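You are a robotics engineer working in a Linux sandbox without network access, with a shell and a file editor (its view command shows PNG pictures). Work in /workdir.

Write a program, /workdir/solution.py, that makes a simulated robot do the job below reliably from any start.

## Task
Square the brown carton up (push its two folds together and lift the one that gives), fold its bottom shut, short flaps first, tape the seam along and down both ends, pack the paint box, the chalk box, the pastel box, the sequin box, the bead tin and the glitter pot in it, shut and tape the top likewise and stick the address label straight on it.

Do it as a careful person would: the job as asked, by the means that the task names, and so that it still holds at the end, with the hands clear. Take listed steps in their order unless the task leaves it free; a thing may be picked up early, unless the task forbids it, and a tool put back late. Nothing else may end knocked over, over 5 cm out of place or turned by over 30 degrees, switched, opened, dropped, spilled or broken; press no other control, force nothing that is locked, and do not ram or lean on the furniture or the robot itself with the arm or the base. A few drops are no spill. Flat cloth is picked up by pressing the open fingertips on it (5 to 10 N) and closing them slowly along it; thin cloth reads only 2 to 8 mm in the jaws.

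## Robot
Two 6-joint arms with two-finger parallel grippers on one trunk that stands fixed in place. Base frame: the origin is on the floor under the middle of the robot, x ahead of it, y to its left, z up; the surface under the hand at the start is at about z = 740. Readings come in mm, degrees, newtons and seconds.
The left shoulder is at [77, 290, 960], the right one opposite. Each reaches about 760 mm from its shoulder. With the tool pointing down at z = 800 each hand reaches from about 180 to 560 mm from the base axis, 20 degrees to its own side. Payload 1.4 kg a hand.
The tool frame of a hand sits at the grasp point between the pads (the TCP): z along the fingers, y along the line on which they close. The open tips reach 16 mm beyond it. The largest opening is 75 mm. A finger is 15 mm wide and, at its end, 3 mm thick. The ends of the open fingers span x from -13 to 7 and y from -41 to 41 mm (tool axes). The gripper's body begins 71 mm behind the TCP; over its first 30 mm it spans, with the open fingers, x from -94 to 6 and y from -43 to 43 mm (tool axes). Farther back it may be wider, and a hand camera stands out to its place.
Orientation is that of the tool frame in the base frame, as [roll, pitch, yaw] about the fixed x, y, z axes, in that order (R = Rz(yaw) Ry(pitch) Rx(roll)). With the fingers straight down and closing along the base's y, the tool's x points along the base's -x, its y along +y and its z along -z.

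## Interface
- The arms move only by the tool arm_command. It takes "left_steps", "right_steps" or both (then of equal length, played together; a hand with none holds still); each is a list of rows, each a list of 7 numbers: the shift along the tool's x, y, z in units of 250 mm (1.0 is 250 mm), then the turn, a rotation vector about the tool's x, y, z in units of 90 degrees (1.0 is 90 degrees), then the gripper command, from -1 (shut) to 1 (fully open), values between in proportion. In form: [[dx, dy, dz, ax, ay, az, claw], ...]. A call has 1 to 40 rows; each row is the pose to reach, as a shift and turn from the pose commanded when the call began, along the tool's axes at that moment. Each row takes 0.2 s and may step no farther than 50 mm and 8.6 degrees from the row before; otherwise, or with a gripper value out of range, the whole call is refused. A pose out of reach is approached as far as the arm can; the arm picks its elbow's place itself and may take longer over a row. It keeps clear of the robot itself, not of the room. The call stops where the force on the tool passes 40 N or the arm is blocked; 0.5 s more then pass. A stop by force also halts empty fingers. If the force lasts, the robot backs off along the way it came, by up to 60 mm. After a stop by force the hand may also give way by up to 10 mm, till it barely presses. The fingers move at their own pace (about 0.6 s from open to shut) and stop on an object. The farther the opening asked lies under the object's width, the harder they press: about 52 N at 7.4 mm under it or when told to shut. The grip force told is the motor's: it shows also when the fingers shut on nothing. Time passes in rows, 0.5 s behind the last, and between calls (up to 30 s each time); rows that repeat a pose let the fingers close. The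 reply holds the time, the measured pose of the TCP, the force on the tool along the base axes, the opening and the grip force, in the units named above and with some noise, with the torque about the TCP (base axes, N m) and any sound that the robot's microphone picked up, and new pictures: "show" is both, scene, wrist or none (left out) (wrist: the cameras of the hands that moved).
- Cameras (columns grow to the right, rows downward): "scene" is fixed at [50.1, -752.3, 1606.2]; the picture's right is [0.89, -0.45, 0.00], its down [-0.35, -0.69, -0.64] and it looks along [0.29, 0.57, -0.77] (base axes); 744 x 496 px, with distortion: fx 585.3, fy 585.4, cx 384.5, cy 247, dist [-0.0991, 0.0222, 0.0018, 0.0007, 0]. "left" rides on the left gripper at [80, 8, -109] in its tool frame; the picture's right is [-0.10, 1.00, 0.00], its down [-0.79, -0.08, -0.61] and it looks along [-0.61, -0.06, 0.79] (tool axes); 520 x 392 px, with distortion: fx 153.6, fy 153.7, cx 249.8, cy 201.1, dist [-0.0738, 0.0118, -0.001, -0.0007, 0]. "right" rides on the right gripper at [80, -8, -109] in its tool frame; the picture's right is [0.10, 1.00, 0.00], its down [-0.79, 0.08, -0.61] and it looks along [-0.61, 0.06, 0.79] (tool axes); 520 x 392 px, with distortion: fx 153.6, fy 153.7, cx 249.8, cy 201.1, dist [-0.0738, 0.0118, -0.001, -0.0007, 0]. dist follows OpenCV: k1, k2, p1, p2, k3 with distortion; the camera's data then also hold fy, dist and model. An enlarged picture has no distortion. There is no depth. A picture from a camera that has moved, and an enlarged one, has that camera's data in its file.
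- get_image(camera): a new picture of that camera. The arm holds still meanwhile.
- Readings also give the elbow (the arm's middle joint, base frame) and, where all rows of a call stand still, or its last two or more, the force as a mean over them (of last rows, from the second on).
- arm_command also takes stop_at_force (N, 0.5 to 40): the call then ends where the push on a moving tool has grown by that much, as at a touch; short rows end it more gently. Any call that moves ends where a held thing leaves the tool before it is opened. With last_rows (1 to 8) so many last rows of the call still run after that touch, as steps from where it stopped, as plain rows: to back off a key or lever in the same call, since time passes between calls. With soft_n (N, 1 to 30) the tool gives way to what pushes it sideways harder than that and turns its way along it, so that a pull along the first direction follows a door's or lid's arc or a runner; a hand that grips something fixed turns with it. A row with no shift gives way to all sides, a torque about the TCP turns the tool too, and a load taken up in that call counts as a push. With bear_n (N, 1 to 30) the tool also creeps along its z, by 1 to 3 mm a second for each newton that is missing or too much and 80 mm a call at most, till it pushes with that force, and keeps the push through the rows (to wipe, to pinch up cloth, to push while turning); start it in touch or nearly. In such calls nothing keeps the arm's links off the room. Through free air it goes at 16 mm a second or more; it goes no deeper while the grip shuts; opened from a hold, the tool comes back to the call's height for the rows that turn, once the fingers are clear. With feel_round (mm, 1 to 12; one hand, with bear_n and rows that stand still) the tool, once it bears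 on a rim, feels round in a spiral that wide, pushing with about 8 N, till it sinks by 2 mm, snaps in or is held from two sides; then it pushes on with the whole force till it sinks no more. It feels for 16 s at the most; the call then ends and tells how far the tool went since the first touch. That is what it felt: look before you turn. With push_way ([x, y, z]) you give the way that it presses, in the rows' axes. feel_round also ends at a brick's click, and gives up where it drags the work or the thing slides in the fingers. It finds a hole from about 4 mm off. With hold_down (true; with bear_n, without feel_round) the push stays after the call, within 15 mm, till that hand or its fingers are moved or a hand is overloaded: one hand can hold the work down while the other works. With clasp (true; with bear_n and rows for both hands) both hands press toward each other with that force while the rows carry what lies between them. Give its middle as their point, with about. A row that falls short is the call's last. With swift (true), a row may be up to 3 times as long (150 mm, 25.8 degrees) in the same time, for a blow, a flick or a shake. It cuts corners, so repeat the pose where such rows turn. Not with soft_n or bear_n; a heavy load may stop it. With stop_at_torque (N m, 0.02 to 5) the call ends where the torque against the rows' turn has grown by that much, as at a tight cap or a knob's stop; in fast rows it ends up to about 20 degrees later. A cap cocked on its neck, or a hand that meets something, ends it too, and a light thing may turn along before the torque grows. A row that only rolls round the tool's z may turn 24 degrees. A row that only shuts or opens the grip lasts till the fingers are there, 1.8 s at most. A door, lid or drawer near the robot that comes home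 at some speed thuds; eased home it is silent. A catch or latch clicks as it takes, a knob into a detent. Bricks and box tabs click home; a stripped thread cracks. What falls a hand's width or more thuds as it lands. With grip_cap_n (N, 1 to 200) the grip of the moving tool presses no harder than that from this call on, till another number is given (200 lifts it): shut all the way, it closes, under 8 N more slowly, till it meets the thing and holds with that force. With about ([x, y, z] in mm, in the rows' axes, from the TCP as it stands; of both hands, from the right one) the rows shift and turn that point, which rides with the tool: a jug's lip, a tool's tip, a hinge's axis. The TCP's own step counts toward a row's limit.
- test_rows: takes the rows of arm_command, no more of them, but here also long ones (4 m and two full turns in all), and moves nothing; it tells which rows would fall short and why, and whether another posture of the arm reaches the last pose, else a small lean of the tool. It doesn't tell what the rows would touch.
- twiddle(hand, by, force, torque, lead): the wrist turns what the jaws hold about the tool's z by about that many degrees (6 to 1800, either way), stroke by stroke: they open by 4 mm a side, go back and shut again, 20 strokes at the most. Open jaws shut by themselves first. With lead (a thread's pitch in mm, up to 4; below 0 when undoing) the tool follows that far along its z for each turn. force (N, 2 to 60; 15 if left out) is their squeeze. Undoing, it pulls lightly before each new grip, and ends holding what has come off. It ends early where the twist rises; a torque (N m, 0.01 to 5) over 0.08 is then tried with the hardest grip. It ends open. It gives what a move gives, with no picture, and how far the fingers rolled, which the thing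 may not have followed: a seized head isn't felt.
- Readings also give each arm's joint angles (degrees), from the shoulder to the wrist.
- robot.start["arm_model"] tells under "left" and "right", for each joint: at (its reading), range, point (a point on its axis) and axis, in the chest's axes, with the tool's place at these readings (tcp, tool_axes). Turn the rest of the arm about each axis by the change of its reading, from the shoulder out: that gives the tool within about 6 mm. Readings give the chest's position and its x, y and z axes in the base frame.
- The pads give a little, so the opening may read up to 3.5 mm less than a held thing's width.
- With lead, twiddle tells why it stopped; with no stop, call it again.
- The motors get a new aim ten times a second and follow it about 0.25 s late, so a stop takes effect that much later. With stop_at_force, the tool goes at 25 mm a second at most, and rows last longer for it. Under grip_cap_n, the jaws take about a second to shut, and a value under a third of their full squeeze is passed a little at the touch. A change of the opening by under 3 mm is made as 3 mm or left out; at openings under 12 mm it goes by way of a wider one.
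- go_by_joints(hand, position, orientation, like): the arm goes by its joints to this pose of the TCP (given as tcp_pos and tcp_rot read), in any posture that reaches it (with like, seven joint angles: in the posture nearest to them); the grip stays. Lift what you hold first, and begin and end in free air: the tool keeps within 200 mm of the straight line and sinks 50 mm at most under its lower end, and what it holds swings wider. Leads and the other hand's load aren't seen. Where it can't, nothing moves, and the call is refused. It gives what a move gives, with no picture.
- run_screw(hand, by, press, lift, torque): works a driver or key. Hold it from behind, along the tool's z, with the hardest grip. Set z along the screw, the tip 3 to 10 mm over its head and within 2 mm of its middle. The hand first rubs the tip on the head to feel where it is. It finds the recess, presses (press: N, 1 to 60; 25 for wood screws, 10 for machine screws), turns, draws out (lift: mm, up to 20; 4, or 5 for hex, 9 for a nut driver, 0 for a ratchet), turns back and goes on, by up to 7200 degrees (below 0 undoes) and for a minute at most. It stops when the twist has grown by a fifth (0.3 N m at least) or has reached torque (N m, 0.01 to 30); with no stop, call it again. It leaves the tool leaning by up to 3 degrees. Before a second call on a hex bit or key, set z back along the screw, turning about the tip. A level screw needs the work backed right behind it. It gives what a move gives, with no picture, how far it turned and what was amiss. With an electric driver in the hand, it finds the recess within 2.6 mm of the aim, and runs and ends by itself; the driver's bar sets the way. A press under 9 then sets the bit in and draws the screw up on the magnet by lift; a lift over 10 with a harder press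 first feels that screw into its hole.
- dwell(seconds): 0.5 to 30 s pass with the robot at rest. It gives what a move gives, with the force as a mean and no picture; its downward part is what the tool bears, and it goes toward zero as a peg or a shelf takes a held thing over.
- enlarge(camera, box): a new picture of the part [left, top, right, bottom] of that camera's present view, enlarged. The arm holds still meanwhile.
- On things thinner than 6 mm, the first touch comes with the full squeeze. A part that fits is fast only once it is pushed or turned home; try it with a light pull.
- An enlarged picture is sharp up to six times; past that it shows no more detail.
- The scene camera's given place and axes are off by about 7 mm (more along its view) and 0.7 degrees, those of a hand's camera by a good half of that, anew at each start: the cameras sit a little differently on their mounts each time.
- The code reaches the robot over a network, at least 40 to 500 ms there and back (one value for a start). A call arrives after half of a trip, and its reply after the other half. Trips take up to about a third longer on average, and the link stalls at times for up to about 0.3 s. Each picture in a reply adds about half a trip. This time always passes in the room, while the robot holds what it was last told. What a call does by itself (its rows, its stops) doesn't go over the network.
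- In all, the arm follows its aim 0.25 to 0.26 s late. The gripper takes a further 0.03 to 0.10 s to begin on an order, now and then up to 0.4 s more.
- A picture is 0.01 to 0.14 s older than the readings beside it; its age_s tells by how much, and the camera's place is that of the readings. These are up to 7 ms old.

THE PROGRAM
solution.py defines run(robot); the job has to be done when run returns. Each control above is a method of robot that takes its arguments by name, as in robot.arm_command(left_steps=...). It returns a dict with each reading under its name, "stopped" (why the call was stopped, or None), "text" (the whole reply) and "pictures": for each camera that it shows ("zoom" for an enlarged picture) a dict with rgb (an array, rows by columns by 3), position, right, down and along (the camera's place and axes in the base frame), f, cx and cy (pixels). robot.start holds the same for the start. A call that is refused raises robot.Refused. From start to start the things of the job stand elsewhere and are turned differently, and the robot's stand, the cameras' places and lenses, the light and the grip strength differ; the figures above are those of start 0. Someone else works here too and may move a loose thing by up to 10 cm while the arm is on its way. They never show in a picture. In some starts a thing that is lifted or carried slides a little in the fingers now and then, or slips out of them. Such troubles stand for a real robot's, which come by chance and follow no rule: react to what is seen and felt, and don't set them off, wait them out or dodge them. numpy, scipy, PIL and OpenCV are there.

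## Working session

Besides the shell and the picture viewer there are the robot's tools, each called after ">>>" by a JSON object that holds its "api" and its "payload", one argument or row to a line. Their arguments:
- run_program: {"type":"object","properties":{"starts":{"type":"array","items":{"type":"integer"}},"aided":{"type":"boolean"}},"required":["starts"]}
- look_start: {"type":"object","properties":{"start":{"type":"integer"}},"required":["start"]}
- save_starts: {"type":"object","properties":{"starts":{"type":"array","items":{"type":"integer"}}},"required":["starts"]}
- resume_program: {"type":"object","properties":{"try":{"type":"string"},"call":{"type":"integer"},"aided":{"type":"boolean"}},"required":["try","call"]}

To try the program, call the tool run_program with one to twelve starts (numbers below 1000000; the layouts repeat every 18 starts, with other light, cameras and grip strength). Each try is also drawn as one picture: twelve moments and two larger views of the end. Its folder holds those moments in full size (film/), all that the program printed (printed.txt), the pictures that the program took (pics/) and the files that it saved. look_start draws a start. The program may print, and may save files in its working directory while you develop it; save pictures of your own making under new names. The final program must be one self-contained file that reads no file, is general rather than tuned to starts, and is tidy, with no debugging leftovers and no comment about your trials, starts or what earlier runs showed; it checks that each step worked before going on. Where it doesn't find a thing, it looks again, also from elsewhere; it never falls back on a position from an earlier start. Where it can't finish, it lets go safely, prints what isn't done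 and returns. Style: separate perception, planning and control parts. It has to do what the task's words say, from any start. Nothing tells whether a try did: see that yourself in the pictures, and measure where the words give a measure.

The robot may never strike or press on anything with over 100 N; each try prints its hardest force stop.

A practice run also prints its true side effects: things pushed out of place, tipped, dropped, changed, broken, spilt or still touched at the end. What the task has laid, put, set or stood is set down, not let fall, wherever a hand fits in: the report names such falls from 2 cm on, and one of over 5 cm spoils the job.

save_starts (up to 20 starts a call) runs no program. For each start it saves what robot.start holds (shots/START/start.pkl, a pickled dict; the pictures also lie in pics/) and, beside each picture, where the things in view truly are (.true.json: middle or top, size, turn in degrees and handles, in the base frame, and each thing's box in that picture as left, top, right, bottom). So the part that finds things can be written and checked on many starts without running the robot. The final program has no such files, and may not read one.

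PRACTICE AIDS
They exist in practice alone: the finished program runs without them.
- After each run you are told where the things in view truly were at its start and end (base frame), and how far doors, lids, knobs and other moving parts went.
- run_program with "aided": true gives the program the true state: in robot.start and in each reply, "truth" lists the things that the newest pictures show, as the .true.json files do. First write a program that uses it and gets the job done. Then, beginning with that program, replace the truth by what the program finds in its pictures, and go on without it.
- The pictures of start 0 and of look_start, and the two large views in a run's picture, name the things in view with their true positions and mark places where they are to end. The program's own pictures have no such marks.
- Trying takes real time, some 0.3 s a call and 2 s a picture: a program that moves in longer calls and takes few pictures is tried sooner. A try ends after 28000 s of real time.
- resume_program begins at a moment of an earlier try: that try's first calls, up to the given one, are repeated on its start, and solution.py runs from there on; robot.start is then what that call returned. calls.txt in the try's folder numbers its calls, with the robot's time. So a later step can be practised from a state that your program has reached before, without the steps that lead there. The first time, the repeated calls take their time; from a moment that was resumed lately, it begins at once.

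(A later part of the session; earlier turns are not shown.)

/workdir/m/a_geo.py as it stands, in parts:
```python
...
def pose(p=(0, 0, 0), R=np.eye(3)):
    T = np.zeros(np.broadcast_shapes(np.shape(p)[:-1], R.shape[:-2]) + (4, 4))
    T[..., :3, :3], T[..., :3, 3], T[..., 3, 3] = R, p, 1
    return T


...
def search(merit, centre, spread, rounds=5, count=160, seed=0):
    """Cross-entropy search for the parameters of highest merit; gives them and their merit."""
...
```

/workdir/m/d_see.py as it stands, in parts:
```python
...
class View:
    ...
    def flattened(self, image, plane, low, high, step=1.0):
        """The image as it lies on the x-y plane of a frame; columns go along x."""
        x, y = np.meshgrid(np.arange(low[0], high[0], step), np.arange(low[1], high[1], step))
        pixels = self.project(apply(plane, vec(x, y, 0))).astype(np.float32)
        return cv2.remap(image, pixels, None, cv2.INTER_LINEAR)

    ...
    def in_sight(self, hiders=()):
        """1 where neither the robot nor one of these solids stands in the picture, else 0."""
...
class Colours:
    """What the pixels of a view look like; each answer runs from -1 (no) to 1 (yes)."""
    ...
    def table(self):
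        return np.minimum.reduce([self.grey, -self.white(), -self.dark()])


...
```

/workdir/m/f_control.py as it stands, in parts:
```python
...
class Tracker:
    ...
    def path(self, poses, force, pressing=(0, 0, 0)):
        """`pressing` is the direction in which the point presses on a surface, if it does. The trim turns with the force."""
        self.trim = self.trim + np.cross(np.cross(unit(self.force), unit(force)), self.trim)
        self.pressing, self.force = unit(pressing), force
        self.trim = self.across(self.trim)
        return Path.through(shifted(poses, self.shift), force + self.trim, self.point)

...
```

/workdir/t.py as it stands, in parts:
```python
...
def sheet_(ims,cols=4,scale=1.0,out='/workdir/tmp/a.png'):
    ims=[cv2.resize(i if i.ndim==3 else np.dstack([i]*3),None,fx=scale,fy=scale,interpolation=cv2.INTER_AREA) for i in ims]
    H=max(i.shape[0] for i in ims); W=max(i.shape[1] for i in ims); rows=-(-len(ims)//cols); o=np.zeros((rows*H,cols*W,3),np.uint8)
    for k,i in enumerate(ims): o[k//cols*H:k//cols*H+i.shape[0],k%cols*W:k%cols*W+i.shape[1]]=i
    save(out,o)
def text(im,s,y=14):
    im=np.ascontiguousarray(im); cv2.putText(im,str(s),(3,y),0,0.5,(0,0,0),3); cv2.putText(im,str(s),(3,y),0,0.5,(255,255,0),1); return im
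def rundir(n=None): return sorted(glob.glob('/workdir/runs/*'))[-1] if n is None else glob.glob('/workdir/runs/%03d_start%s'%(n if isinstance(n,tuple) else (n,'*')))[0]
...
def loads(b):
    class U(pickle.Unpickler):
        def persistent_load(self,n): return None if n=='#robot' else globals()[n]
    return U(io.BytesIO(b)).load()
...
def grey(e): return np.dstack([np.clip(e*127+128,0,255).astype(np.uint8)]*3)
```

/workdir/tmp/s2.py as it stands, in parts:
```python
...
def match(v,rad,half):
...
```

```bash
cd /workdir && sed -n 330,540p m/d_see.py
```

```text
        merits = [covering(some, shape) for some, (_, shape) in zip(evidences, terms)]
        return lambda tried: sum(merit(tried) for merit in merits) - (pull * np.abs(tried - starts[0])).sum(-1)

    merit = merit_by(rough)
    best, _ = max((search(merit, start, spread, 9, 96) for start in likeliest(starts, merit(starts), 30, 3)), key=lambda f: f[1])
    for share in (0.6, 0.3) if sweeps else ():
        for index, values in sweeps:
            tried = np.tile(best, (len(values) + 1, 1))
            tried[1:, index] = values
            best = tried[np.argmax(merit(tried))]
        best, _ = search(merit, best, share * spread, 7, 96)
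    best, _ = search(merit_by(fine), best, spread / 5, 8, 64)
    solids = terms[0][1](best[None])
    agreed, shown, whole = np.transpose([(e.sums(solids)[0], e.sums(solids, e.seen)[0], e.area(solids)) for e in fine[0]])
    return Found(best, float(agreed.sum() / max(shown.sum(), 1)), float(np.max(shown / np.maximum(whole, 1))))


def closed(image, view, millimetres):
    """The image with its dark gaps filled, up to about this size at a hand's distance."""
    size = int(millimetres * view.matrix[0, 0] / 300) // 2 * 2 + 3
    return cv2.morphologyEx(image.astype(np.float32), cv2.MORPH_CLOSE, cv2.getStructuringElement(cv2.MORPH_ELLIPSE, (size, size)))


def hulls(mask, view, millimetres):
    """1 within the convex hull of each patch of the mask that is no larger than this on the table, else -1."""
    image = np.full(mask.shape, -1, np.float32)
    for contour in cv2.findContours(mask.astype(np.uint8), cv2.RETR_EXTERNAL, cv2.CHAIN_APPROX_SIMPLE)[0]:
        if np.ptp(view.on_plane(contour[:, 0], pose(TABLE * EZ)), axis=0).max() < millimetres:
            fill(image, 16 * contour, 1)
    return image


def sweep_over(xs, ys, yaws, *rest):
    return np.array(list(itertools.product(xs, ys, yaws, *rest)), float)


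# ---------------------------------------------------------------------------------------------- finding the things
AROUND = range(-100, 101, 25)  # how far from its last place a thing is looked for


def corners_of(boxes):
    return [box.corners() for box in boxes]


def find_tube(views, guess=None, hiders=()):
    """The carton as it lies. Without a guess it is taken to be flat."""
    terms = [(lambda view: Colours(view).cardboard(), lambda p: corners_of(Tube(lying(p), p[..., 3]).boxes()))]
    if guess is None:
        starts, spread = sweep_over(range(200, 580, 35), range(-200, 230, 35), (-24, -8, 8, 24), (2,)), (20, 20, 6, 0.01)
    else:
        starts = np.r_[flat_place(guess.frame), 0] + sweep_over(AROUND, AROUND, (-15, 0, 15), (2, 30, 60, 90, 120))
        spread = (14, 14, 6, 10)
    found = locate(views, terms, starts, spread, hiders)
    return found._replace(value=Tube(lying(found.value), abs(found.value[3])))


def find_carton(views, guess, hiders=()):
    """The standing carton and its upper flaps, near a guess. It can be out of square only while all its flaps are straight."""
    def carton(p):
        return Carton(lying(p), guess.middle, p[..., 3:7], loose * p[..., 7])

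    loose = bool(guess.middle == ON_FLAPS and guess.flaps.max() < 40)
    starts = np.r_[flat_place(guess.frame), guess.flaps, 0] + sweep_over(AROUND, AROUND, (-20, 0, 20), *[(0,)] * 5)
    sweeps = [(7, range(-40, 41, 5))] * loose + [(3 + k, range(-30, 95, 6)) for k in range(4)]
    terms = [(lambda view: Colours(view).cardboard(taped=guess.flaps.min() > 70), lambda p: corners_of(carton(p).boxes()))]
    found = locate(views, terms, starts, (12, 12, 6, 5, 5, 5, 5, 8), hiders, sweeps, vec(0, 0, 0, 10, 10, 10, 10, 4))
    best = carton(found.value)
    return found._replace(value=best._replace(flaps=np.where(np.abs(best.flaps) < 14, 0, best.flaps)))


def taped_shares(views, carton):
    """How much of the seam, and of the walls under its two ends, shows the tape's redder tint in at least one view."""
    def taped(view, plane, first, last):
        red, seen = (view.flattened(layer, plane, (-68, first), (69, last), 4) for layer in (Colours(view).tint[..., 0].copy(), view.in_sight()))
        middle, beside = np.median(red[:, 14:21], 1), np.median(np.hstack([red[:, :8], red[:, -8:]]), 1)
        return (middle > beside + 0.055) & (seen[:, 14:21].min(1) > 0.9) & (unit(apply(inv(plane), place_of(view.pose)))[2] > 0.25)

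    strips = [(raised(carton.frame, carton.top), -108, 109)] + [(turned(carton.side(k), EX, -90), 6, 35) for k in (0, 2)]
    return [float(np.any([taped(view, *strip) for view in views], 0).mean()) for strip in strips]


def find_good(views, good, guess=None, reach=0.0, hiders=()):
    """The frame of one of the goods: anywhere on the table's left, or within reach of a guess and at its height."""
    height = 0 if guess is None else guess[2, 3] - TABLE

    def its_look(view):
        colours = Colours(view)
        own = colours.like(good.tint, 0.35)
        printed = closed(np.maximum(own, colours.white()), view, 5)
        return np.maximum(own, np.minimum(np.max([printed, hulls(own > 0, view, 150), hulls(printed > -0.4, view, 150)], 0), 0.6))

    def shape(p):
        return [good.solid(lying(p, height))]

    def shares(evidences, places):
        """The mean evidence on each place, and in a ring around it."""
        discs = [[drum(lying(places, height), good.size[0] / 2 + more, 0, good.size[2])] for more in (0, 25)]
        marked, seen = (np.diff([sum(e.sums(disc, getattr(e, layer)) for e in evidences) for disc in discs], axis=0, prepend=0)
                        for layer in ('image', 'seen'))
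        return marked / (seen + 300)

    def fit(place):
        """A good has to show its own colour, and bare table around it unless it is packed."""
        starts = place + sweep_over((-12, 0, 12), (-12, 0, 12), (0,) if good.round else range(0, 180, 15))
        found = locate(views, [(its_look, shape)], starts, (7, 7, 10), hiders)
        solids = shape(found.value[None])
        coloured = sum(e.sums(solids)[0] for e in own) / max(sum(e.sums(solids, e.seen)[0] for e in own), 1)
        apart = 1 if height else 1.6 * shares(table, found.value[None])[1, 0]
        return Found(lying(found.value, height), min(found.agreement, 5 * coloured, apart), found.shown)

    places = sweep_over(range(150, 800, 15), range(-150, 600, 15), (0,))
    if guess is not None:
        places = flat_place(guess) * (1, 1, 0) + sweep_over(*[np.arange(-reach, reach + 1, 12)] * 2, (0,))
    colours = [Colours(view) for view in views]
    own, table = ([Evidence(view, np.maximum(marks(c), 0), hiders, 0.25) for view, c in zip(views, colours)]
                  for marks in (lambda c: c.like(good.tint, 0.55), Colours.table))
    merits = np.subtract(*shares(own, places)) * (shares(table, places)[1] + 0.05)
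    fits = [fit(place) for place in likeliest(places, merits, 50, 2 if guess is None else 1)]
    return max(fits, key=lambda found: found.agreement * min(found.shown, 0.5))


def find_gun(views, guess=None, hiders=()):
    """The frame of the tape gun as it lies: roughly from its roll and its handle, then from its red parts alone."""
    def frame(p):
        return lying(p, GUN_LYING) @ inv(ROLL)

    def red(view):
        return closed(Colours(view).like(RED, 0.45, 2, 25), view, 1)

    def red_parts(p):
        return [drum(frame(p) @ HUB, HUB_RADIUS, 0, 0.1), Box.spanning(frame(p), *HANDLE).corners()]

    def coloured(view):
        return closed(np.maximum(Colours(view).like(TAPE_ROLL, 0.72, 2, 16), red(view)), view, 3)

    def coloured_parts(p):
        return [drum(frame(p) @ ROLL, ROLL_RADIUS, -TAPE_WIDTH / 2, TAPE_WIDTH / 2), red_parts(p)[1]]

    if guess is None:
        starts = sweep_over(range(250, 700, 25), range(-650, -150, 25), range(-45, 120, 15))
    else:
        starts = flat_place(guess @ ROLL) + sweep_over(range(-120, 121, 20), range(-120, 121, 20), range(-45, 46, 15))
    rough = locate(views, [(coloured, coloured_parts), (red, red_parts)], starts, (12, 12, 8), hiders)
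    found = locate(views, [(red, red_parts)], rough.value, (5, 5, 3), hiders)
    return found._replace(value=frame(found.value))


def find_grip(view, tool, guess):
    """Where the tool holds the gun's handle (see gun_grip), from the rim of the roll's red hub; None if that does not show."""
    red = cv2.morphologyEx((Colours(view).like(RED, 0.35, 2, 22) > 0).astype(np.uint8), cv2.MORPH_CLOSE, np.ones((3, 3)))

    def misses(p, rim):
        hub = tool @ inv(gun_grip(guess + (*p[:3], 0))) @ HUB @ pose(p[3] * EY)
        return np.r_[norm(apply(inv(hub), view.on_plane(rim, hub))[:, :2]) - HUB_RADIUS, p / (20, 20, 10, 4)]

    for contour in cv2.findContours(red, cv2.RETR_EXTERNAL, cv2.CHAIN_APPROX_NONE)[0]:
        hull, rim = cv2.convexHull(contour), contour[::4, 0].astype(float)
        rim = rim[[cv2.pointPolygonTest(hull, tuple(point), True) < 1.5 for point in rim]]
        rim = rim[np.all((rim > 2) & (rim < vec(*red.shape[::-1]) - 3), -1)]
        if len(rim) > 40:
            fit = least_squares(misses, np.zeros(4), loss='soft_l1', f_scale=0.3, args=(rim,))
            if np.percentile(np.abs(fit.fun), 70) < 0.6 and np.all(np.abs(fit.x) < (30, 20, 25, 8)):
                return guess + (*fit.x[:3], 0)
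    return None


def label_paper(view):
    """Marks what is pale, about the brightest near by and not far from something dark, whatever is printed on it."""
    colours, near = Colours(view), int(view.matrix[0, 0] / 12) + 3
    light = closed(colours.light, view, 16)
    brightest, darkest = cv2.dilate(light, np.ones((near, near))), cv2.erode(light, np.ones((4 * near, 4 * near)))
    margins = [(light / brightest - 0.78) / 0.06, (light / colours.table_light - 1.05) / 0.1, (light / (darkest + 1) - 2) / 0.3,
               closed((0.3 - norm(colours.tint)) / 0.05, view, 16)]
    return np.clip(np.minimum.reduce(margins), -1, 1)


def find_label(views, guess=None, hiders=()):
    """The frame of the label on its feeder."""
    def frame(p):
        return lying(p, FEEDER_HEIGHT)

    def both(p):
        return [label_corners(frame(p)), feeder_box(frame(p)).corners()]

    if guess is None:
        starts = sweep_over(range(500, 860, 20), range(-650, -180, 20), range(-40, 41, 20))
    else:
        starts = flat_place(guess) * (1, 1, 0) + sweep_over(range(-120, 121, 15), range(-120, 121, 15), range(-45, 46, 15))
    terms = [(label_paper, lambda p: both(p)[:1]),
             (lambda view: 0.6 * np.maximum(Colours(view).dark(), np.minimum(label_paper(view), 0)), both)]
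    found = locate(views, terms, starts, (10, 10, 8), hiders)
    return found._replace(value=frame(found.value))


def find_label_over_carton(views, carton, guess, droop):
    """The frame of the label, flat or drooping by about this angle, as it stands out against the carton."""
    def paper(view):
        colours = Colours(view)
        pale = np.clip((0.2 - norm(colours.tint)) / 0.05, -1, 1)
        marks = closed(np.minimum(pale, np.clip((colours.light / np.percentile(colours.light, 90) - 0.6) / 0.1, -1, 1)), view, 14)
        return marks * view.paint(np.zeros_like(marks), [np.concatenate(corners_of(carton.wall_boxes()))], 1)

    def frame(p):
        return guess @ level_pose(p[..., 0], p[..., 1], 0, p[..., 2])

    start, spread = vec(0, 0, 0, *[droop] * 3), vec(8, 8, 5, *[0.01 + droop / 2] * 3)
    found = locate(views, [(paper, lambda p: label_thirds(frame(p), p[..., 3:]))], start, spread)
    return found._replace(value=frame(found.value))
```

```bash
cd /workdir && cat m/e_plan.py | sed -n 1,200p; cat ed.py t.py | head -120
```

```text
# ====================================================================================================== planning
class Path(namedtuple('Path', 'poses wrenches')):
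    """Tool poses, each with the force and torque (N m, about the TCP) that the tool is to exert there."""

    @classmethod
    def through(cls, poses, force=(0, 0, 0), at=FINGERTIP):
        poses = np.reshape(poses, (-1, 4, 4))
        force = np.broadcast_to(np.asarray(force, float), (len(poses), 3))
        return cls(poses, np.hstack([force, np.cross(rotate(poses, at), force) / 1000]))

    def then(self, other):
        return Path(np.concatenate([self.poses, other.poses]), np.concatenate([self.wrenches, other.wrenches]))

    def part(self, first, last=None):
        return Path(self.poses[first:last], self.wrenches[first:last])

    def divided(self, counts):
        """The same path with each leg cut into so many steps."""
        legs = [(k, np.arange(1, n + 1) / n) for k, n in enumerate(counts)]
        poses = [between(*self.poses[k:k + 2], share) for k, share in legs]
        wrenches = [self.wrenches[k] + np.outer(share, self.wrenches[k + 1] - self.wrenches[k]) for k, share in legs]
        return self.part(0, 1).then(Path(np.concatenate(poses), np.concatenate(wrenches)))


Load = namedtuple('Load', 'balls centre weight width')  # what a hand holds, in its tool frame
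NO_LOAD = Load(np.zeros((0, 4)), np.zeros(3), 0.0, 0.0)


class Gauge:
    """Measures how far an arm stays from the things, from the robot and from the other arm, less an allowance."""

    def __init__(self, hand, carried, boxes, other, touching):
        self.hand, self.carried, self.boxes, self.other = hand, carried, boxes, other
        self.first = TIP_BALLS if touching else 0

    def __call__(self, q):
        centres, radii = arm_balls(self.hand, q, self.carried)
        near = centres[..., self.first:, :]
        padded = radii[self.first:] + np.minimum(0.04 * norm(near - centres[..., :1, :]), 12)
        low, high = near.reshape(-1, 3).min(0), near.reshape(-1, 3).max(0)
        free = near[..., 2] - TABLE
        for box in self.boxes:
            corners = box.corners().reshape(-1, 3)
            if np.all(corners.min(0) < high + 80) and np.all(corners.max(0) > low - 80):
                free = np.minimum(free, box.distance(near))
        for box in TRUNK_BOXES:
            free[..., :-UPPER_ARM_BALLS] = np.minimum(free[..., :-UPPER_ARM_BALLS], box.distance(near[..., :-UPPER_ARM_BALLS, :]) - 12)
        free = (free - padded).min(-1)
        n, m = len(self.carried), FOREARM_BALLS + UPPER_ARM_BALLS - 2
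        own = self.apart((centres[..., :n, :], radii[:n]), (centres[..., -m:, :], radii[-m:]))
        free = np.minimum(free, own - 8)
        return free if self.other is None else np.minimum(free, self.from_other(q))

    def from_other(self, q):
        return self.apart(arm_balls(self.hand, q, self.carried), self.other) - 20

    @staticmethod
    def apart(some, others):
        (a, ra), (b, rb) = some, others
        squares = (a * a).sum(-1)[..., :, None] + (b * b).sum(-1)[..., None, :] - 2 * a @ np.swapaxes(b, -1, -2)
        return (np.sqrt(np.maximum(squares, 0)) - ra[:, None] - rb).min((-1, -2))


class Planner:
    """Finds tool poses, and ways between them, that the arms reach without touching anything."""
    ROOM = 4.0  # degrees to be left to the joints' ends

    def __init__(self, arms):
        self.arms, self.obstacles = arms, {}

    def boxes(self, without):
        return [box for name, some in self.obstacles.items() if name not in without for box in some]

    def gauge(self, hand, opening=None, touching=False, without=(), boxes=(), other=True):
        """`other`: the other arm as it stands (True), not at all (None), or at all of given tool poses."""
        arm, second = self.arms[hand], self.arms[OTHER[hand]]
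        if other is not None:
            poses = second.goal[None] if other is True else other
            centres, radii = arm_balls(second.hand, inverse(second.hand, poses)[0], second.balls())
            other = centres.reshape(-1, 3), np.tile(radii, len(poses))
        return Gauge(hand, arm.balls(opening, loaded=not touching), list(boxes) + self.boxes(without), other, touching)

    def reach(self, hand, poses):
        """The margin that these poses leave to the joints' ends and to the robot's body."""
        q, room = inverse(hand, poses)
        return min(room.min() - self.ROOM, self.gauge(hand, 0, touching=True, without=self.obstacles, other=None)(q).min())

    def choose(self, gauge, build, centre, spread, cost=None, rounds=5):
        """The parameters near `centre` whose poses, build(parameters)[:, waypoint], are easiest; and the margin left."""
        centre, spread = np.asarray(centre, float), np.asarray(spread, float)

        def margins(tried):
            poses = build(tried)
            q, room = inverse(gauge.hand, poses)
            return room.min(-1) - self.ROOM, gauge(q).min(-1), poses

        def merit(tried):
            room, free, poses = margins(tried)
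            ease = sum(4 * np.minimum(m, 0) + 6 * np.tanh(np.maximum(m, 0) / 8) for m in (room, free))
            return ease - (((tried - centre) / spread) ** 2).sum(-1) - (cost(poses) if cost else 0)

        best, _ = search(merit, centre, spread, rounds)
        return best, min(float(m[0]) for m in margins(best[None])[:2])

    def solve(self, gauge, build, centre, spread, what, cost=None, least=-3.0):
        """The easiest parameters and their poses; raises Trouble if even they leave too little room."""
        for widen in (1, 2):
            best, margin = self.choose(gauge, build, centre, widen * np.asarray(spread, float), cost, 3 + widen * len(centre) // 2)
            if margin >= least:
                return best, build(best[None])[0]
        raise Trouble(f'the {gauge.hand} arm has no room to {what}')

    def viewpoint(self, hand, points, sight, spread=(20, 10, 40, 50), gauge=None):
        """A tool pose from which the camera sees these points; `sight` is heading, downward pitch, distance and roll."""
        gauge = gauge or self.gauge(hand)
        middle = (points.min(0) + points.max(0)) / 2

        def build(p):
            axes = tool_axes(p[:, [0, 1, 3]])
            return pose(middle - p[:, 2:3] * axes[..., 2], axes @ rot(EY, p[:, 4]))[:, None] @ pose(-eye_of(hand))

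        def hidden(poses):
            T = poses[:, 0]
            rays = apply_each(inv(T), points) - eye_of(hand)
            outside = (np.abs(heading(rays[..., [2, 0]]) + 38) > 49) | (np.abs(heading(rays[..., [2, 1]])) > 50)
            blocked = covered(rays, gauge.carried[:-CAMERA_BALLS, :3] - eye_of(hand), gauge.carried[:-CAMERA_BALLS, 3])
            sight_lines = points + np.linspace(0.1, 0.7, 7)[:, None, None, None] * (apply(T, eye_of(hand))[:, None] - points)
            blocked |= (TRUNK_BOXES[0].distance(sight_lines.reshape(-1, 3)).reshape(sight_lines.shape[:3]) < 5).any(0)
            if gauge.other is not None:
                blocked |= covered(rays, apply_each(inv(T), gauge.other[0]) - eye_of(hand), gauge.other[1])
            return 30 * (outside | blocked).mean(-1)

        best, margin = self.choose(gauge, build, (*sight, 8), (*spread, 10), hidden)
        if margin < -2:
            raise Trouble('no place to look from')
        return build(best[None])[0, 0]

    def route(self, hand, goal, gauge=None):
        """Tool poses that lead from where the hand is to `goal`, straight in the joints or by way of two postures; or None."""
        gauge = gauge or self.gauge(hand)
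        ends = np.stack([self.arms[hand].goal, goal])
        q_ends, rooms = inverse(hand, ends)
        free_ends, random = gauge(q_ends), np.random.default_rng(1)
        share = np.linspace(0, 1, 11)[1:, None]
        for attempt in range(10):
            if attempt == 0:
                vias = between_postures(q_ends, vec(1, 2)[None] / 3)
            else:
                back = backed(ends, random.uniform(0, 30 * attempt, (50, 2)))
                moved = shifted(back, random.normal(0, 12 * attempt, (50, 2, 3)) + EZ * random.uniform(0, 60 + 30 * attempt, (50, 2, 1)))
                vias = inverse(hand, moved)[0]
                vias += (vias[:, ::-1] - vias) * random.uniform(0, 0.6, (50, 2, 6)) * (random.random((50, 2, 1)) < 0.5)
                vias = np.clip(vias, JOINT_RANGE[:, 0] + 8, JOINT_RANGE[:, 1] - 8)
            stops = np.concatenate([np.broadcast_to(q_ends[0], vias[:, :1].shape), vias, np.broadcast_to(q_ends[1], vias[:, :1].shape)], 1)
            q = (stops[:, :-1, None] + share * np.diff(stops, axis=1)[:, :, None]).reshape(len(stops), -1, 6)
            distances, angles = gap(forward(hand, q)[..., None, :, :], ends)
            wanted = 32 - 2 * attempt
            needed = np.minimum(wanted, (free_ends - 1.5 + wanted / 130 * (distances + angles)).min(-1))
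            good = np.all((gauge(q) >= needed) & (joint_room(q) >= min(self.ROOM, *rooms) - 1), -1)
            if good.any():
                lengths = np.abs(np.diff(stops, axis=1) * (2, 2, 2, 1, 1, 0.5)).max(-1).sum(-1)
                return forward(hand, paced(hand, stops[np.argmin(np.where(good, lengths, np.inf))]))
        return None

    def way_out(self, hand):
        """The freest of some short straight ways from where the hand is."""
        tool = self.arms[hand].tool
        level = vec(cos(np.arange(0, 360, 60)), sin(np.arange(0, 360, 60)), 0)
        directions = unit(np.vstack([EZ, -tool[:3, 2], EZ - tool[:3, 2], level + EZ, level + 0.2 * EZ]))
        ways = shifted(tool, directions[:, None] * vec(15, 35, 70)[:, None])
        q, room = inverse(hand, ways)
        free = np.minimum(self.gauge(hand)(q), 25) + 3 * np.minimum(room, 0)
        return ways[np.argmax(free.sum(-1) + 10 * directions[:, 2])]


def covered(rays, centres, radii):
    """Which of the rays from the origin meet a ball before their end."""
    along = unit(rays) @ np.swapaxes(centres, -1, -2)
    inside = (centres * centres).sum(-1)[..., None, :] - along ** 2 < radii ** 2
    return np.any(inside & (along > 0) & (along < norm(rays)[..., None]), -1)


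def between_postures(q, share):
    return q[0] + share[..., None] * (q[1] - q[0])


def paced(hand, stops, step=32.0, turn=6.5):
    """Postures along the straight lines between these, a row apart."""
    q = np.concatenate([between_postures(stops[k:k + 2], np.linspace(0, 1, 30)) for k in range(len(stops) - 1)])
    poses = forward(hand, q)
    distances, angles = gap(poses[:-1], poses[1:])
    rows = np.r_[0, np.cumsum(np.maximum(distances / step, angles / turn) + 1e-6)]
    marks = np.linspace(0, rows[-1], int(rows[-1]) + 2)[1:]
    return np.stack([np.interp(marks, rows, joint) for joint in q.T], -1)


def sub(f,a,b,n=1):
    f='/workdir/m/'+f+'.py'; s=open(f).read(); assert s.count(a)>=1,(f,a); open(f,'w').write(s.replace(a,b) if n==0 else s.replace(a,b,n))
def span(f,a,b,new):
    f='/workdir/m/'+f+'.py'; s=open(f).read(); i=s.index(a); j=s.index(b,i+1) if b else len(s); open(f,'w').write(s[:i]+new+s[j:])
# dev helpers on top of the real modules
import glob, json, pickle, sys, os, time
for _f in sorted(glob.glob('/workdir/m/[a-z]_*.py')): exec(compile(open(_f).read(),_f,'exec'))
np.set_printoptions(precision=1,suppress=True,linewidth=170)
def save(n,rgb): cv2.imwrite(n,rgb[:,:,::-1] if rgb.ndim==3 else rgb)
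def sheet_(ims,cols=4,scale=1.0,out='/workdir/tmp/a.png'):
    ims=[cv2.resize(i if i.ndim==3 else np.dstack([i]*3),None,fx=scale,fy=scale,interpolation=cv2.INTER_AREA) for i in ims]
    H=max(i.shape[0] for i in ims); W=max(i.shape[1] for i in ims); rows=-(-len(ims)//cols); o=np.zeros((rows*H,cols*W,3),np.uint8)
    for k,i in enumerate(ims): o[k//cols*H:k//cols*H+i.shape[0],k%cols*W:k%cols*W+i.shape[1]]=i
    save(out,o)
def text(im,s,y=14):
    im=np.ascontiguousarray(im); cv2.putText(im,str(s),(3,y),0,0.5,(0,0,0),3); cv2.putText(im,str(s),(3,y),0,0.5,(255,255,0),1); return im
def rundir(n=None): return sorted(glob.glob('/workdir/runs/*'))[-1] if n is None else glob.glob('/workdir/runs/%03d_start%s'%(n if isinstance(n,tuple) else (n,'*')))[0]
import io
def loads(b):
    class U(pickle.Unpickler):
        def persistent_load(self,n): return None if n=='#robot' else globals()[n]
    return U(io.BytesIO(b)).load()
def views(n): return [dict(loads(open(f,'rb').read()),file=f) for f in sorted(glob.glob(rundir(n)+'/v*.pkl'))]
def state(n,k): return loads(pickle.load(open(rundir(n)+'/states.pkl','rb'))[str(k)][1])
def draw(v,solids,im=None,col=(0,255,255)):
    im=np.ascontiguousarray(v.rgb.copy() if im is None else im)
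    for c in solids: cv2.polylines(im,[cv2.convexHull(v.fixed_point(np.reshape(c,(-1,3)),1))],True,col,1,cv2.LINE_AA,4)
    return im
def grey(e): return np.dstack([np.clip(e*127+128,0,255).astype(np.uint8)]*3)
```

```bash
cd /workdir && ls runs | tail -14; ls runs/091_start54 | head -20; ls runs/091_start54/v*.pkl | wc -l; grep -v "fit" runs/091_start54/dev.txt | sed 's/ F \[.*o / o/' | grep -n -i -A14 "STEP.*chalk\|pack the chalk" | cut -c1-200 | head -70; cat dev.py | head -80
```

```text
089_start40
090_start40
091_start54
091_start56
091_start58
091_start60
091_start61
091_start62
091_start63
091_start64
091_start65
091_start67
091_start68
091_start70
calls.txt
dev.txt
film
film.png
log.pkl
pics
printed.txt
snap0352.png
solution.py
states.pkl
v006.pkl
v008.pkl
v010.pkl
v012.pkl
v014.pkl
v016.pkl
v018.pkl
v020.pkl
v026.pkl
v028.pkl
210
486:== 9 pack the chalk box  call 399 t 931 real 1130
487-  mv 400 l [ 303.   31. 1074.] err [ 1.  0. -1.] 0d o0.0
488-  mv 402 r [ 233. -200. 1057.] err [1. 0. 1.] 0d o0.0
489-  SEE 403 carton [ 322.8 -107.1  -28.2] [0. 0. 0. 0.] sk 0 | T90 mid [ 324.5 -104.   792. ] yaw -28.7 bt:1 ft:1 lt:0 lw:90 rt:0
490-  mv 404 l [221. 187. 888.] err [0. 1. 1.] 0d o0.0
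491-  SEE 405 good chalk box [221.7 130.6 129. ] err [-2.3 -1.4 -0. ]
492-   pick -25.676405549196893 52 [ -1.4   1.7 -57. ]
493-   stage 1.1403559924477769 52 [-10.4  -6.  -55.7]
494-  mv 406 l [232. 137. 820.] err [0. 0. 0.] 1d o72.2
495-   last look [-2.2 -0.9  0. ] 0.63 0.97 [-4.5 -2.3 -0.4]
496-  mv 408 l [216. 129. 752.] err [0. 1. 1.] 0d o72.2
497-  mv 409 l [219. 128. 756.] err [3. 0. 5.] 0d o0.0
498-  TROUBLE 409 Trouble('the left hand does not hold what it should') 7 ['attempt:2131', '<lambda>:2122', 'pack:2555', 'fetch:2567', 'bring_nearer:2582', 'take:2597', 'check_grip:1883']
499-  mv 410 l [241. 171. 804.] err [-3. -1. -1.] 0d o0.0
500-  mv 411 r [ 241. -199. 1128.] err [8. 0. 2.] 2d o0.0


# ---------------------------------------------------------------- development only
import pickle, io, traceback, base64, zlib, time, os
np.set_printoptions(precision=1, suppress=True, linewidth=170)
_logf = open('dev.txt', 'w')
def say(*a): print(*a, file=_logf, flush=True)
RESUMES = []; RESUME = None; UNTIL = None; VERBOSE = False; KEEP = True
class _P(pickle.Pickler):
    def persistent_id(self, o):
        if isinstance(o, Rec): return '#robot'
        if isinstance(o, type) and globals().get(o.__name__) is o and o.__module__ == Trouble.__module__: return o.__name__
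def dumps(o):
    b = io.BytesIO(); _P(b).dump(o); return b.getvalue()
def loads(b, robot=None):
    u = pickle.Unpickler(io.BytesIO(b))
    class U(pickle.Unpickler):
        def persistent_load(self, n): return robot if n == '#robot' else globals()[n]
    return U(io.BytesIO(b)).load()
class Rec:
    def __init__(self, robot):
        self.robot, self.start, self.Refused = robot, robot.start, robot.Refused
        self.n = RESUME[0] if RESUME else 0; self.truth = {}; self.truth_seen = {}; self.fresh = {}; self.log = []; self.states = {}; self.t = 0; self.views = 0; self.tag = ''
        self.note(robot.start)
    def note(self, r):
        self.t = r.get('t', self.t)
        if r.get('pictures'):
            self.fresh = {k['name']: k for k in r.get('truth') or []}; self.truth.update(self.fresh); self.truth_seen.update(self.fresh)
    def __getattr__(self, name):
        f = getattr(self.robot, name)
        def g(**kw):
            try: r = f(**kw)
            except self.Refused as e: say('  REFUSED', name, e); raise
            self.n += 1; self.note(r)
            if name not in ('enlarge', 'get_image'):
                extra = [l for l in r['text'].split('\n') if not l.startswith(('stops so far', 't:', 'left_', 'right_', 'chest', 'left joints', 'right joints', 'truth'))]
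                if extra and not extra[0].startswith('heard: rip'): say('  !', self.n, name, ' | '.join(extra)[:260])
            self.log.append((self.n, name, kw, {k: v for k, v in r.items() if k not in ('pictures', 'truth')}))
            return r
        return g
_look, _move = Rig.look, Rig.move
def look(self, hand, points):
    v = _look(self, hand, points); R = self.robot; R.views += 1
    if KEEP: open('v%03d.pkl' % R.n, 'wb').write(dumps(dict(view=v, truth=R.fresh, tag=R.tag, calibration=self.calibration.values, t=R.t)))
    return v
def move(self, paths, **kw):
    s = _move(self, paths, **kw)
    if VERBOSE:
        for h in paths:
            a = self.arms[h]
            say('  mv', self.robot.n, h[0], a.tip.round(), 'err', (a.tip - apply(a.goal, FINGERTIP)).round(), '%.0fd' % gap(a.tool, a.goal)[1], 'F', a.force.round(), 'w', a.wrench[:3].round(), 'o', a.opening)
    return s
Rig.look, Rig.move = look, move
def tcarton(t):
    ab=lambda n:''.join(w[0] for w in n.split()[2:4]); o=''
    a,b=t.get('brown carton left wall'),t.get('brown carton right wall'); k=t.get('brown carton')
    if k: o+="T%s "%k.get("tilt")
    if a and b: a,b=vec(*a['centre']),vec(*b['centre']); o+='mid %s yaw %.1f '%((a+b)/2,heading(a-b)-90)
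    return o+' '.join('%s:%.0f'%(ab(n),k['now']) for n,k in sorted(t.items()) if 'carton' in n and 'now' in k and 'back wall' not in n and 'right wall' not in n)
def peek(job,cams=('scene',)):
    t={}
    for c in cams: t.update({k['name']:k for k in job.rig.robot.get_image(camera=c).get('truth') or []})
    say('   PEEK',job.rig.robot.n,tcarton(t)); return t
def snap(job,at,size=400,cam='scene'):
    R=job.rig.robot; p=R.start['pictures'].get('scene') or R.get_image(camera='scene')['pictures']['scene']; l=apply(inv(camera_pose(p)),at); u=l[:2]/l[2]*p['f']+(p['cx'],p['cy']); h=size/2*p['f']/l[2]*vec(1.5,1); u=np.clip(u,h,(744,496)-h)
    cv2.imwrite('snap%04d.png'%R.n,R.enlarge(camera='scene',box=[int(v) for v in(*(u-h),*(u+h))])['pictures']['zoom']['rgb'][:,:,::-1])
def _wrap(name,report):
    f=getattr(Bench,name)
    def g(self,*a,**k):
        R=self.rig.robot; R.truth_seen={}; r=f(self,*a,**k); say('  SEE',R.n,name[4:],report(self,R.truth_seen,*a)); return r
    setattr(Bench,name,g)
def _d(frame,k,turn=0): return str(np.r_[place_of(frame)[:2]-k['centre'][:2],wrap(yaw_of(frame)-k['yaw']-turn,180)]) if k else '-'
_wrap('see_tube',lambda j,t:'%s %.0f | %s'%(flat_place(j.tube.frame),j.tube.shear,tcarton(t)))
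_wrap('see_carton',lambda j,t,*a:'%s %s sk %.0f | %s'%(flat_place(j.carton.frame),j.carton.flaps.round(),j.carton.skew,tcarton(t)))
_wrap('see_gun',lambda j,t:'%s err %s'%(flat_place(j.gun),_d(j.gun@pose((-141.5,50.5,0)),t.get('red tape gun'))))
_wrap('see_label',lambda j,t:'%s err %s'%(flat_place(j.label),_d(j.label,t.get('address label'),90)))
_wrap('see_good',lambda j,t,g:'%s %s err %s'%(g.name,flat_place(j.goods[g]),_d(j.goods[g],t.get(g.name))))
_locate=locate; SCORES=[]
def locate(*a,**k):
    f=_locate(*a,**k)
```

```bash
cd /workdir && f() { grep -v "fit" runs/$1/dev.txt | sed 's/ F \[.*o / o/' | sed -n "/pack the chalk/,/pack the pastel/p" | grep -v "^  mv.* r \[" | cut -c1-150 | head -$2; }; f 091_start54 75 | tail -62; echo; f 091_start68 34
```

```text
  mv 412 l [241. 171. 804.] err [-3. -1. -1.] 0d o0.0
  mv 414 l [ 301.   32. 1074.] err [ 0.  2. -1.] 0d o0.0
  SEE 417 carton [ 322.3 -107.7  -28.4] [0. 0. 0. 0.] sk 0 | T90 mid [ 324.5 -104.   792. ] yaw -28.7 bt:1 ft:1 lt:0 lw:90 rt:0
  mv 418 l [236. 186. 889.] err [-1.  3.  0.] 1d o0.0
  SEE 419 good chalk box [200.9 107.6 131.1] err [-0.1 -3.4  0.1]
   pick -56.073952512546896 52 [  0.  -0. -57.]
   stage -47.18804706487781 52 [ -2.9  -5.5 -56.7]
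  mv 420 l [ 295.   32. 1068.] err [0. 1. 1.] 1d o0.0
  SEE 423 carton [ 323.  -109.2  -28.6] [0. 0. 0. 0.] sk 0 | T90 mid [ 324.5 -104.   792. ] yaw -28.7 bt:1 ft:1 lt:0 lw:90 rt:0
  mv 424 l [ 294.  391. 1060.] err [4. 1. 0.] 0d o0.0
  mv 433 l [ 250.  -38. 1081.] err [1. 3. 3.] 0d o0.0
  SEE 436 carton [ 375.1 -176.6  -29.2] [0. 0. 0. 0.] sk 0 | T90 mid [ 377.  -170.5  792. ] yaw -29.0 bt:2 ft:1 lt:0 lw:90 rb:90 rt:0
   stage 0.17711688951708737 52 [-14.5  10.6 -54.1]
  mv 437 l [224.  90. 816.] err [1. 2. 2.] 0d o72.2
   last look [-1.4  1.1  0. ] 0.61 0.97 [-1.5 -2.3  0.6]
  mv 439 l [206. 103. 750.] err [2. 1. 3.] 1d o72.2
  mv 440 l [205. 104. 749.] err [1. 2. 1.] 0d o51.5
  mv 441 l [219.  92. 812.] err [-2.  3. -2.] 1d o51.5
  mv 442 l [384. 337. 806.] err [-1.  1. -2.] 1d o51.5
  mv 443 l [386. 338. 779.] err [0. 1. 2.] 0d o51.5
  mv 444 l [387. 338. 766.] err [2. 1. 7.] 0d o51.5
  mv 445 l [393. 336. 764.] err [ 7. -0. 18.] 2d o51.5
  mv 446 l [388. 336. 753.] err [ 2. -0.  8.] 1d o59.5
  mv 447 l [385. 335. 807.] err [-1. -1. -0.] 1d o59.5
  mv 448 l [385. 336. 808.] err [-0. -0.  1.] 1d o0.0
  mv 449 l [ 306.  -50. 1065.] err [-0.  0. -1.] 0d o0.0
  SEE 452 carton [ 375.1 -176.8  -28.9] [0. 0. 0. 0.] sk 0 | T90 mid [ 377.  -170.5  792. ] yaw -29.0 bt:2 ft:1 lt:0 lw:90 rt:0
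  mv 453 l [ 292.  389. 1062.] err [ 2. -1.  2.] 1d o0.0
  mv 462 l [ 325.   59. 1047.] err [0. 2. 1.] 0d o0.0
  SEE 465 carton [ 324.1 -113.9  -27.8] [0. 0. 0. 0.] sk 0 | T90 mid [ 326.5 -107.5  792. ] yaw -28.1 bt:-1 ft:1 lt:0 lw:90 rt:0
  mv 466 l [363. 318. 891.] err [-0. -1. -1.] 0d o0.0
  SEE 467 good chalk box [396.9 327.5 125.8] err [-1.1 -2.5 -2.2]
   pick -3.1110282908631177 52 [ -2.    2.7 -56.9]
   stage 25.395128707732578 52 [  0.  -0. -57.]
  mv 468 l [396. 329. 818.] err [-1.  2.  1.] 0d o72.0
   last look [-3.8 -4.3  0. ] 0.38 0.97 [-4.9 -6.9  0. ]
  mv 470 l [393. 324. 751.] err [-0.  1.  4.] 0d o72.0
  mv 471 l [392. 324. 749.] err [-1.  1.  2.] 0d o52.8
  mv 472 l [391. 324. 814.] err [-2.  1. -2.] 1d o52.8
  mv 473 l [390. 330. 808.] err [-0. -0.  2.] 0d o52.8
  mv 474 l [391. 331. 779.] err [1. 1. 3.] 0d o52.8
  mv 475 l [391. 331. 761.] err [1. 1. 2.] 0d o52.8
  mv 476 l [391. 331. 752.] err [1. 1. 8.] 0d o52.8
  mv 477 l [391. 330. 752.] err [1. 0. 8.] 0d o58.7
  mv 478 l [389. 330. 804.] err [-1. -0. -3.] 1d o58.9
  mv 479 l [389. 330. 806.] err [-1. -0. -1.] 0d o0.0
  mv 480 l [ 294.   16. 1070.] err [ 0.  2. -2.] 1d o0.0
  SEE 483 carton [ 324.7 -111.5  -27.7] [0. 0. 0. 0.] sk 0 | T90 mid [ 326.5 -107.5  792. ] yaw -28.1 bt:-1 ft:1 lt:0 lw:90 rt:0
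  mv 484 l [360. 320. 890.] err [-1. -0. -1.] 1d o0.0
  SEE 485 good chalk box [384.3 330.8   2.2] err [-5.7 -3.2  1.2]
   pick -3.0686678026019685 52 [ -3.3  -0.1 -56.9]
   stage 25.395128707732464 52 [  0.   0. -57.]
  mv 486 l [385. 330. 816.] err [ 1. -0. -1.] 0d o72.4
   last look [0.1 0.1 0. ] 0.52 0.96 [-5.6 -3.1  0.3]
  mv 488 l [385. 331. 752.] err [0. 0. 6.] 0d o72.4
  mv 489 l [385. 332. 752.] err [0. 1. 6.] 0d o51.1
  mv 490 l [383. 331. 814.] err [-1.  0. -3.] 1d o51.1
  mv 491 l [390. 331. 809.] err [-0.  1.  2.] 0d o51.1
  mv 492 l [390. 331. 780.] err [0. 1. 3.] 0d o51.1
  mv 493 l [390. 331. 768.] err [0. 1. 9.] 0d o51.1
  mv 494 l [390. 331. 767.] err [ 0.  1. 22.] 0d o51.1
  mv 495 l [388. 326. 753.] err [-2. -4.  8.] 1d o59.3

== 9 pack the chalk box  call 373 t 854 real 1062
  mv 374 l [ 307.   31. 1078.] err [ 2. -1. -1.] 0d o0.0
  SEE 377 carton [ 322.3 -107.1  -28.2] [0. 0. 0. 0.] sk 0 | T90 mid [ 321.  -109.5  792. ] yaw -28.3 bt:1 ft:1 lt:1 lw:89 rt:0
  mv 378 l [239. 171. 876.] err [-2.  0. -0.] 0d o0.0
  SEE 379 good chalk box [223.2 119.4 159.6] err [ 1.2  2.4 -0.4]
   pick -10.781112841645568 52 [-11.3   4.2 -55.7]
   stage 0.22754237405467137 52 [-13.3  -5.7 -55.1]
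  mv 380 l [233. 127. 819.] err [-2.  2.  2.] 0d o72.1
   last look [-2.2 -0.1  0. ] 0.67 0.96 [-1.   2.3 -0.7]
  mv 382 l [218. 119. 752.] err [1. 1. 2.] 0d o72.1
  mv 383 l [217. 118. 751.] err [0. 0. 2.] 0d o52.4
  mv 384 l [230. 124. 815.] err [-3. -1. -2.] 1d o52.4
  mv 385 l [365. 369. 810.] err [-2. -2.  0.] 0d o52.4
  mv 386 l [367. 370. 786.] err [ 0. -2.  7.] 0d o52.4
  mv 387 l [371. 369. 776.] err [ 4. -2. 15.] 1d o51.8
  mv 388 l [372. 370. 774.] err [ 5. -1. 27.] 1d o51.8
  mv 389 l [365. 369. 751.] err [-2. -2.  3.] 0d o58.9
  mv 390 l [365. 368. 807.] err [-2. -3. -3.] 0d o58.9
  mv 391 l [365. 370. 809.] err [-1. -1. -1.] 0d o0.0
  mv 392 l [ 299.   33. 1069.] err [ 2.  0. -2.] 1d o0.0
  SEE 395 carton [ 321.9 -108.8  -28.3] [0. 0. 0. 0.] sk -0 | T90 mid [ 321.  -110.5  792. ] yaw -28.3 bt:1 ft:1 lt:1 lw:89 rt:0
  mv 396 l [340. 358. 890.] err [-1. -2. -1.] 1d o0.0
  mv 398 l [ 294.  296. 1003.] err [ 0. -0. -2.] 0d o0.0
  mv 400 l [ 307.  348. 1062.] err [ 1. -0. -1.] 0d o0.0
  mv 402 l [373. 343. 926.] err [-3.  0.  1.] 0d o0.0
  mv 404 l [ 296.  294. 1006.] err [ 3. -2.  1.] 0d o0.0
  mv 406 l [ 305.  348. 1063.] err [-1. -0. -1.] 0d o0.0
  mv 408 l [332. 307. 917.] err [-1. -1.  2.] 0d o0.0
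  mv 410 l [ 294.  296. 1003.] err [ 0.  0. -1.] 0d o0.0
  mv 412 l [ 306.  348. 1063.] err [ 0. -0. -1.] 0d o0.0
  mv 414 l [386. 339. 956.] err [-2. -0.  1.] 1d o0.0
  mv 416 l [ 294.  296. 1004.] err [ 0. -0. -0.] 0d o0.0
  mv 418 l [ 306.  348. 1063.] err [ 0. -1. -1.] 0d o0.0
  mv 420 l [ 280.  247. 1045.] err [-1.  1. -1.] 1d o0.0
```

```bash
cd /workdir && ./py - <<'E'
from t import *
ims=[]
for n,fs in (((91,54),('v467','v485')),((91,68),('v397','v399'))):
    for f in fs:
        d=loads(open(rundir(n)+'/'+f+'.pkl','rb').read()); ims.append(text(d['view'].rgb.copy(),'%s %s'%(n,f)))
        for k,t in d['truth'].items():
            if 'carton' not in k and f in('v467','v399'): print(n,k,t.get('centre'),t.get('size'),t.get('yaw'))
sheet_(ims,2,0.8)
E
```

```text
(91, 54) paint box [356.0, -128.0, 761.0] [90.0, 45.0, 28.0] -121.0
(91, 54) chalk box [398.0, 330.0, 761.0] [85.0, 52.0, 22.0] -52.0
(91, 54) pastel box [233.0, 252.0, 750.0] [75.0, 48.0, 20.0] 140.0
(91, 54) sequin box [472.0, 220.0, 752.0] [60.0, 45.0, 24.0] -160.0
(91, 54) bead tin [609.0, 114.0, 752.0] [52.0, 52.0, 24.0] 107.0
(91, 54) glitter pot [499.0, 135.0, 756.0] [42.0, 42.0, 32.0] 63.0
(91, 54) address label [602.0, -460.0, 815.0] [76.0, 114.0, 0.0] -83.0
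(91, 54) wooden gift tray [250.0, 480.0, 755.0] [237.0, 313.0, 30.0] -90.0
(91, 68) paint box [353.0, -125.0, 761.0] [90.0, 45.0, 28.0] 59.0
(91, 68) chalk box [373.0, 369.0, 773.0] [85.0, 52.0, 22.0] -20.0
(91, 68) pastel box [289.0, 243.0, 750.0] [75.0, 48.0, 20.0] -47.0
(91, 68) sequin box [556.0, 249.0, 752.0] [60.0, 45.0, 24.0] -107.0
(91, 68) bead tin [531.0, 148.0, 752.0] [52.0, 52.0, 24.0] 17.0
(91, 68) glitter pot [480.0, 271.0, 756.0] [42.0, 42.0, 32.0] -25.0
(91, 68) address label [603.0, -510.0, 815.0] [76.0, 114.0, 0.0] -90.0
(91, 68) wooden gift tray [249.0, 480.0, 755.0] [237.0, 313.0, 30.0] -90.0
```

View /workdir/tmp/a.png

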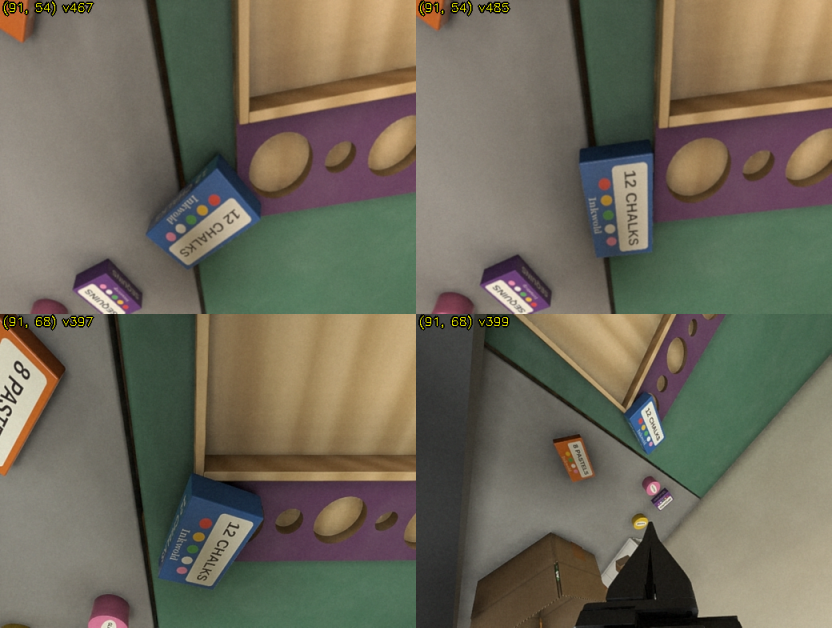

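```bash
cd /workdir && cat states2.py && ./py - <<'E'
from t import *
exec(open('states2.py').read())
import re
# newest run per layout having survey views
best={}
for d in sorted(glob.glob('runs/0[789]*')):
    m=re.match(r'runs/(\d+)_start(\d+)',d); 
    if not os.path.exists(d+'/dev.txt'): continue
    s=open(d+'/dev.txt').read()
    a=re.search(r'== 1 .*call (\d+)',s); b=re.search(r'== 2 .*call (\d+)',s)
    if a and b: best[int(m[2])%18]=(d,int(a[1]),int(b[1]))
print(best)
ims=[]; out={}
for L,(d,a,b) in sorted(best.items()):
    vs=[loads(open(f,'rb').read())['view'] for f in sorted(glob.glob(d+'/v*.pkl')) if a<int(f[-7:-4])<=b]
    out[L]=vs
    low,high=(50,-700),(560,760)
    P=pose(TABLE*EZ)
    seen=np.array([v.flattened(v.in_sight(),P,low,high,5) for v in vs]); rgb=np.array([v.flattened(v.rgb,P,low,high,5) for v in vs]).astype(float)
    bare=np.array([v.flattened(np.maximum(Colours(v).table(),0).astype(np.float32),P,low,high,5) for v in vs])*seen
    im=(rgb*seen[...,None]).sum(0)/(seen.sum(0)[...,None]+1e-3)
    ims.append(text(np.hstack([im.astype(np.uint8),grey(2*bare.sum(0)/(seen.sum(0)+1e-3)-1)]),L))
pickle.dump({L:best[L] for L in best},open('tmp/surveys.pkl','wb'))
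sheet_(ims,6,1.0)
E
```

```text
# newest usable state k for each layout
def newest(k):
    out={}
    for d in sorted(glob.glob('/workdir/runs/*')):
        n=int(d.split('start')[-1]); r=int(d.split('/')[-1][:3])
        if r<72 or not os.path.exists(d+'/states.pkl'): continue
        try:
            s=pickle.load(open(d+'/states.pkl','rb'))
            if str(k) in s: out[n%18]=(r,n,loads(s[str(k)][1])[0])
        except Exception as e: pass
    return dict(sorted(out.items()))
{0: ('runs/091_start54', 38, 54), 1: ('runs/087_start37', 38, 54), 3: ('runs/087_start39', 38, 56), 5: ('runs/087_start41', 40, 56), 6: ('runs/091_start60', 38, 54), 7: ('runs/091_start61', 38, 56), 2: ('runs/091_start56', 38, 54), 10: ('runs/091_start64', 38, 54), 11: ('runs/091_start65', 38, 54), 12: ('runs/087_start48', 40, 56), 13: ('runs/091_start67', 38, 54), 9: ('runs/091_start63', 38, 54), 4: ('runs/091_start58', 38, 54), 8: ('runs/091_start62', 38, 54), 14: ('runs/091_start68', 38, 54), 15: ('runs/087_start51', 38, 54), 16: ('runs/091_start70', 40, 64), 17: ('runs/087_start53', 38, 54)}
```

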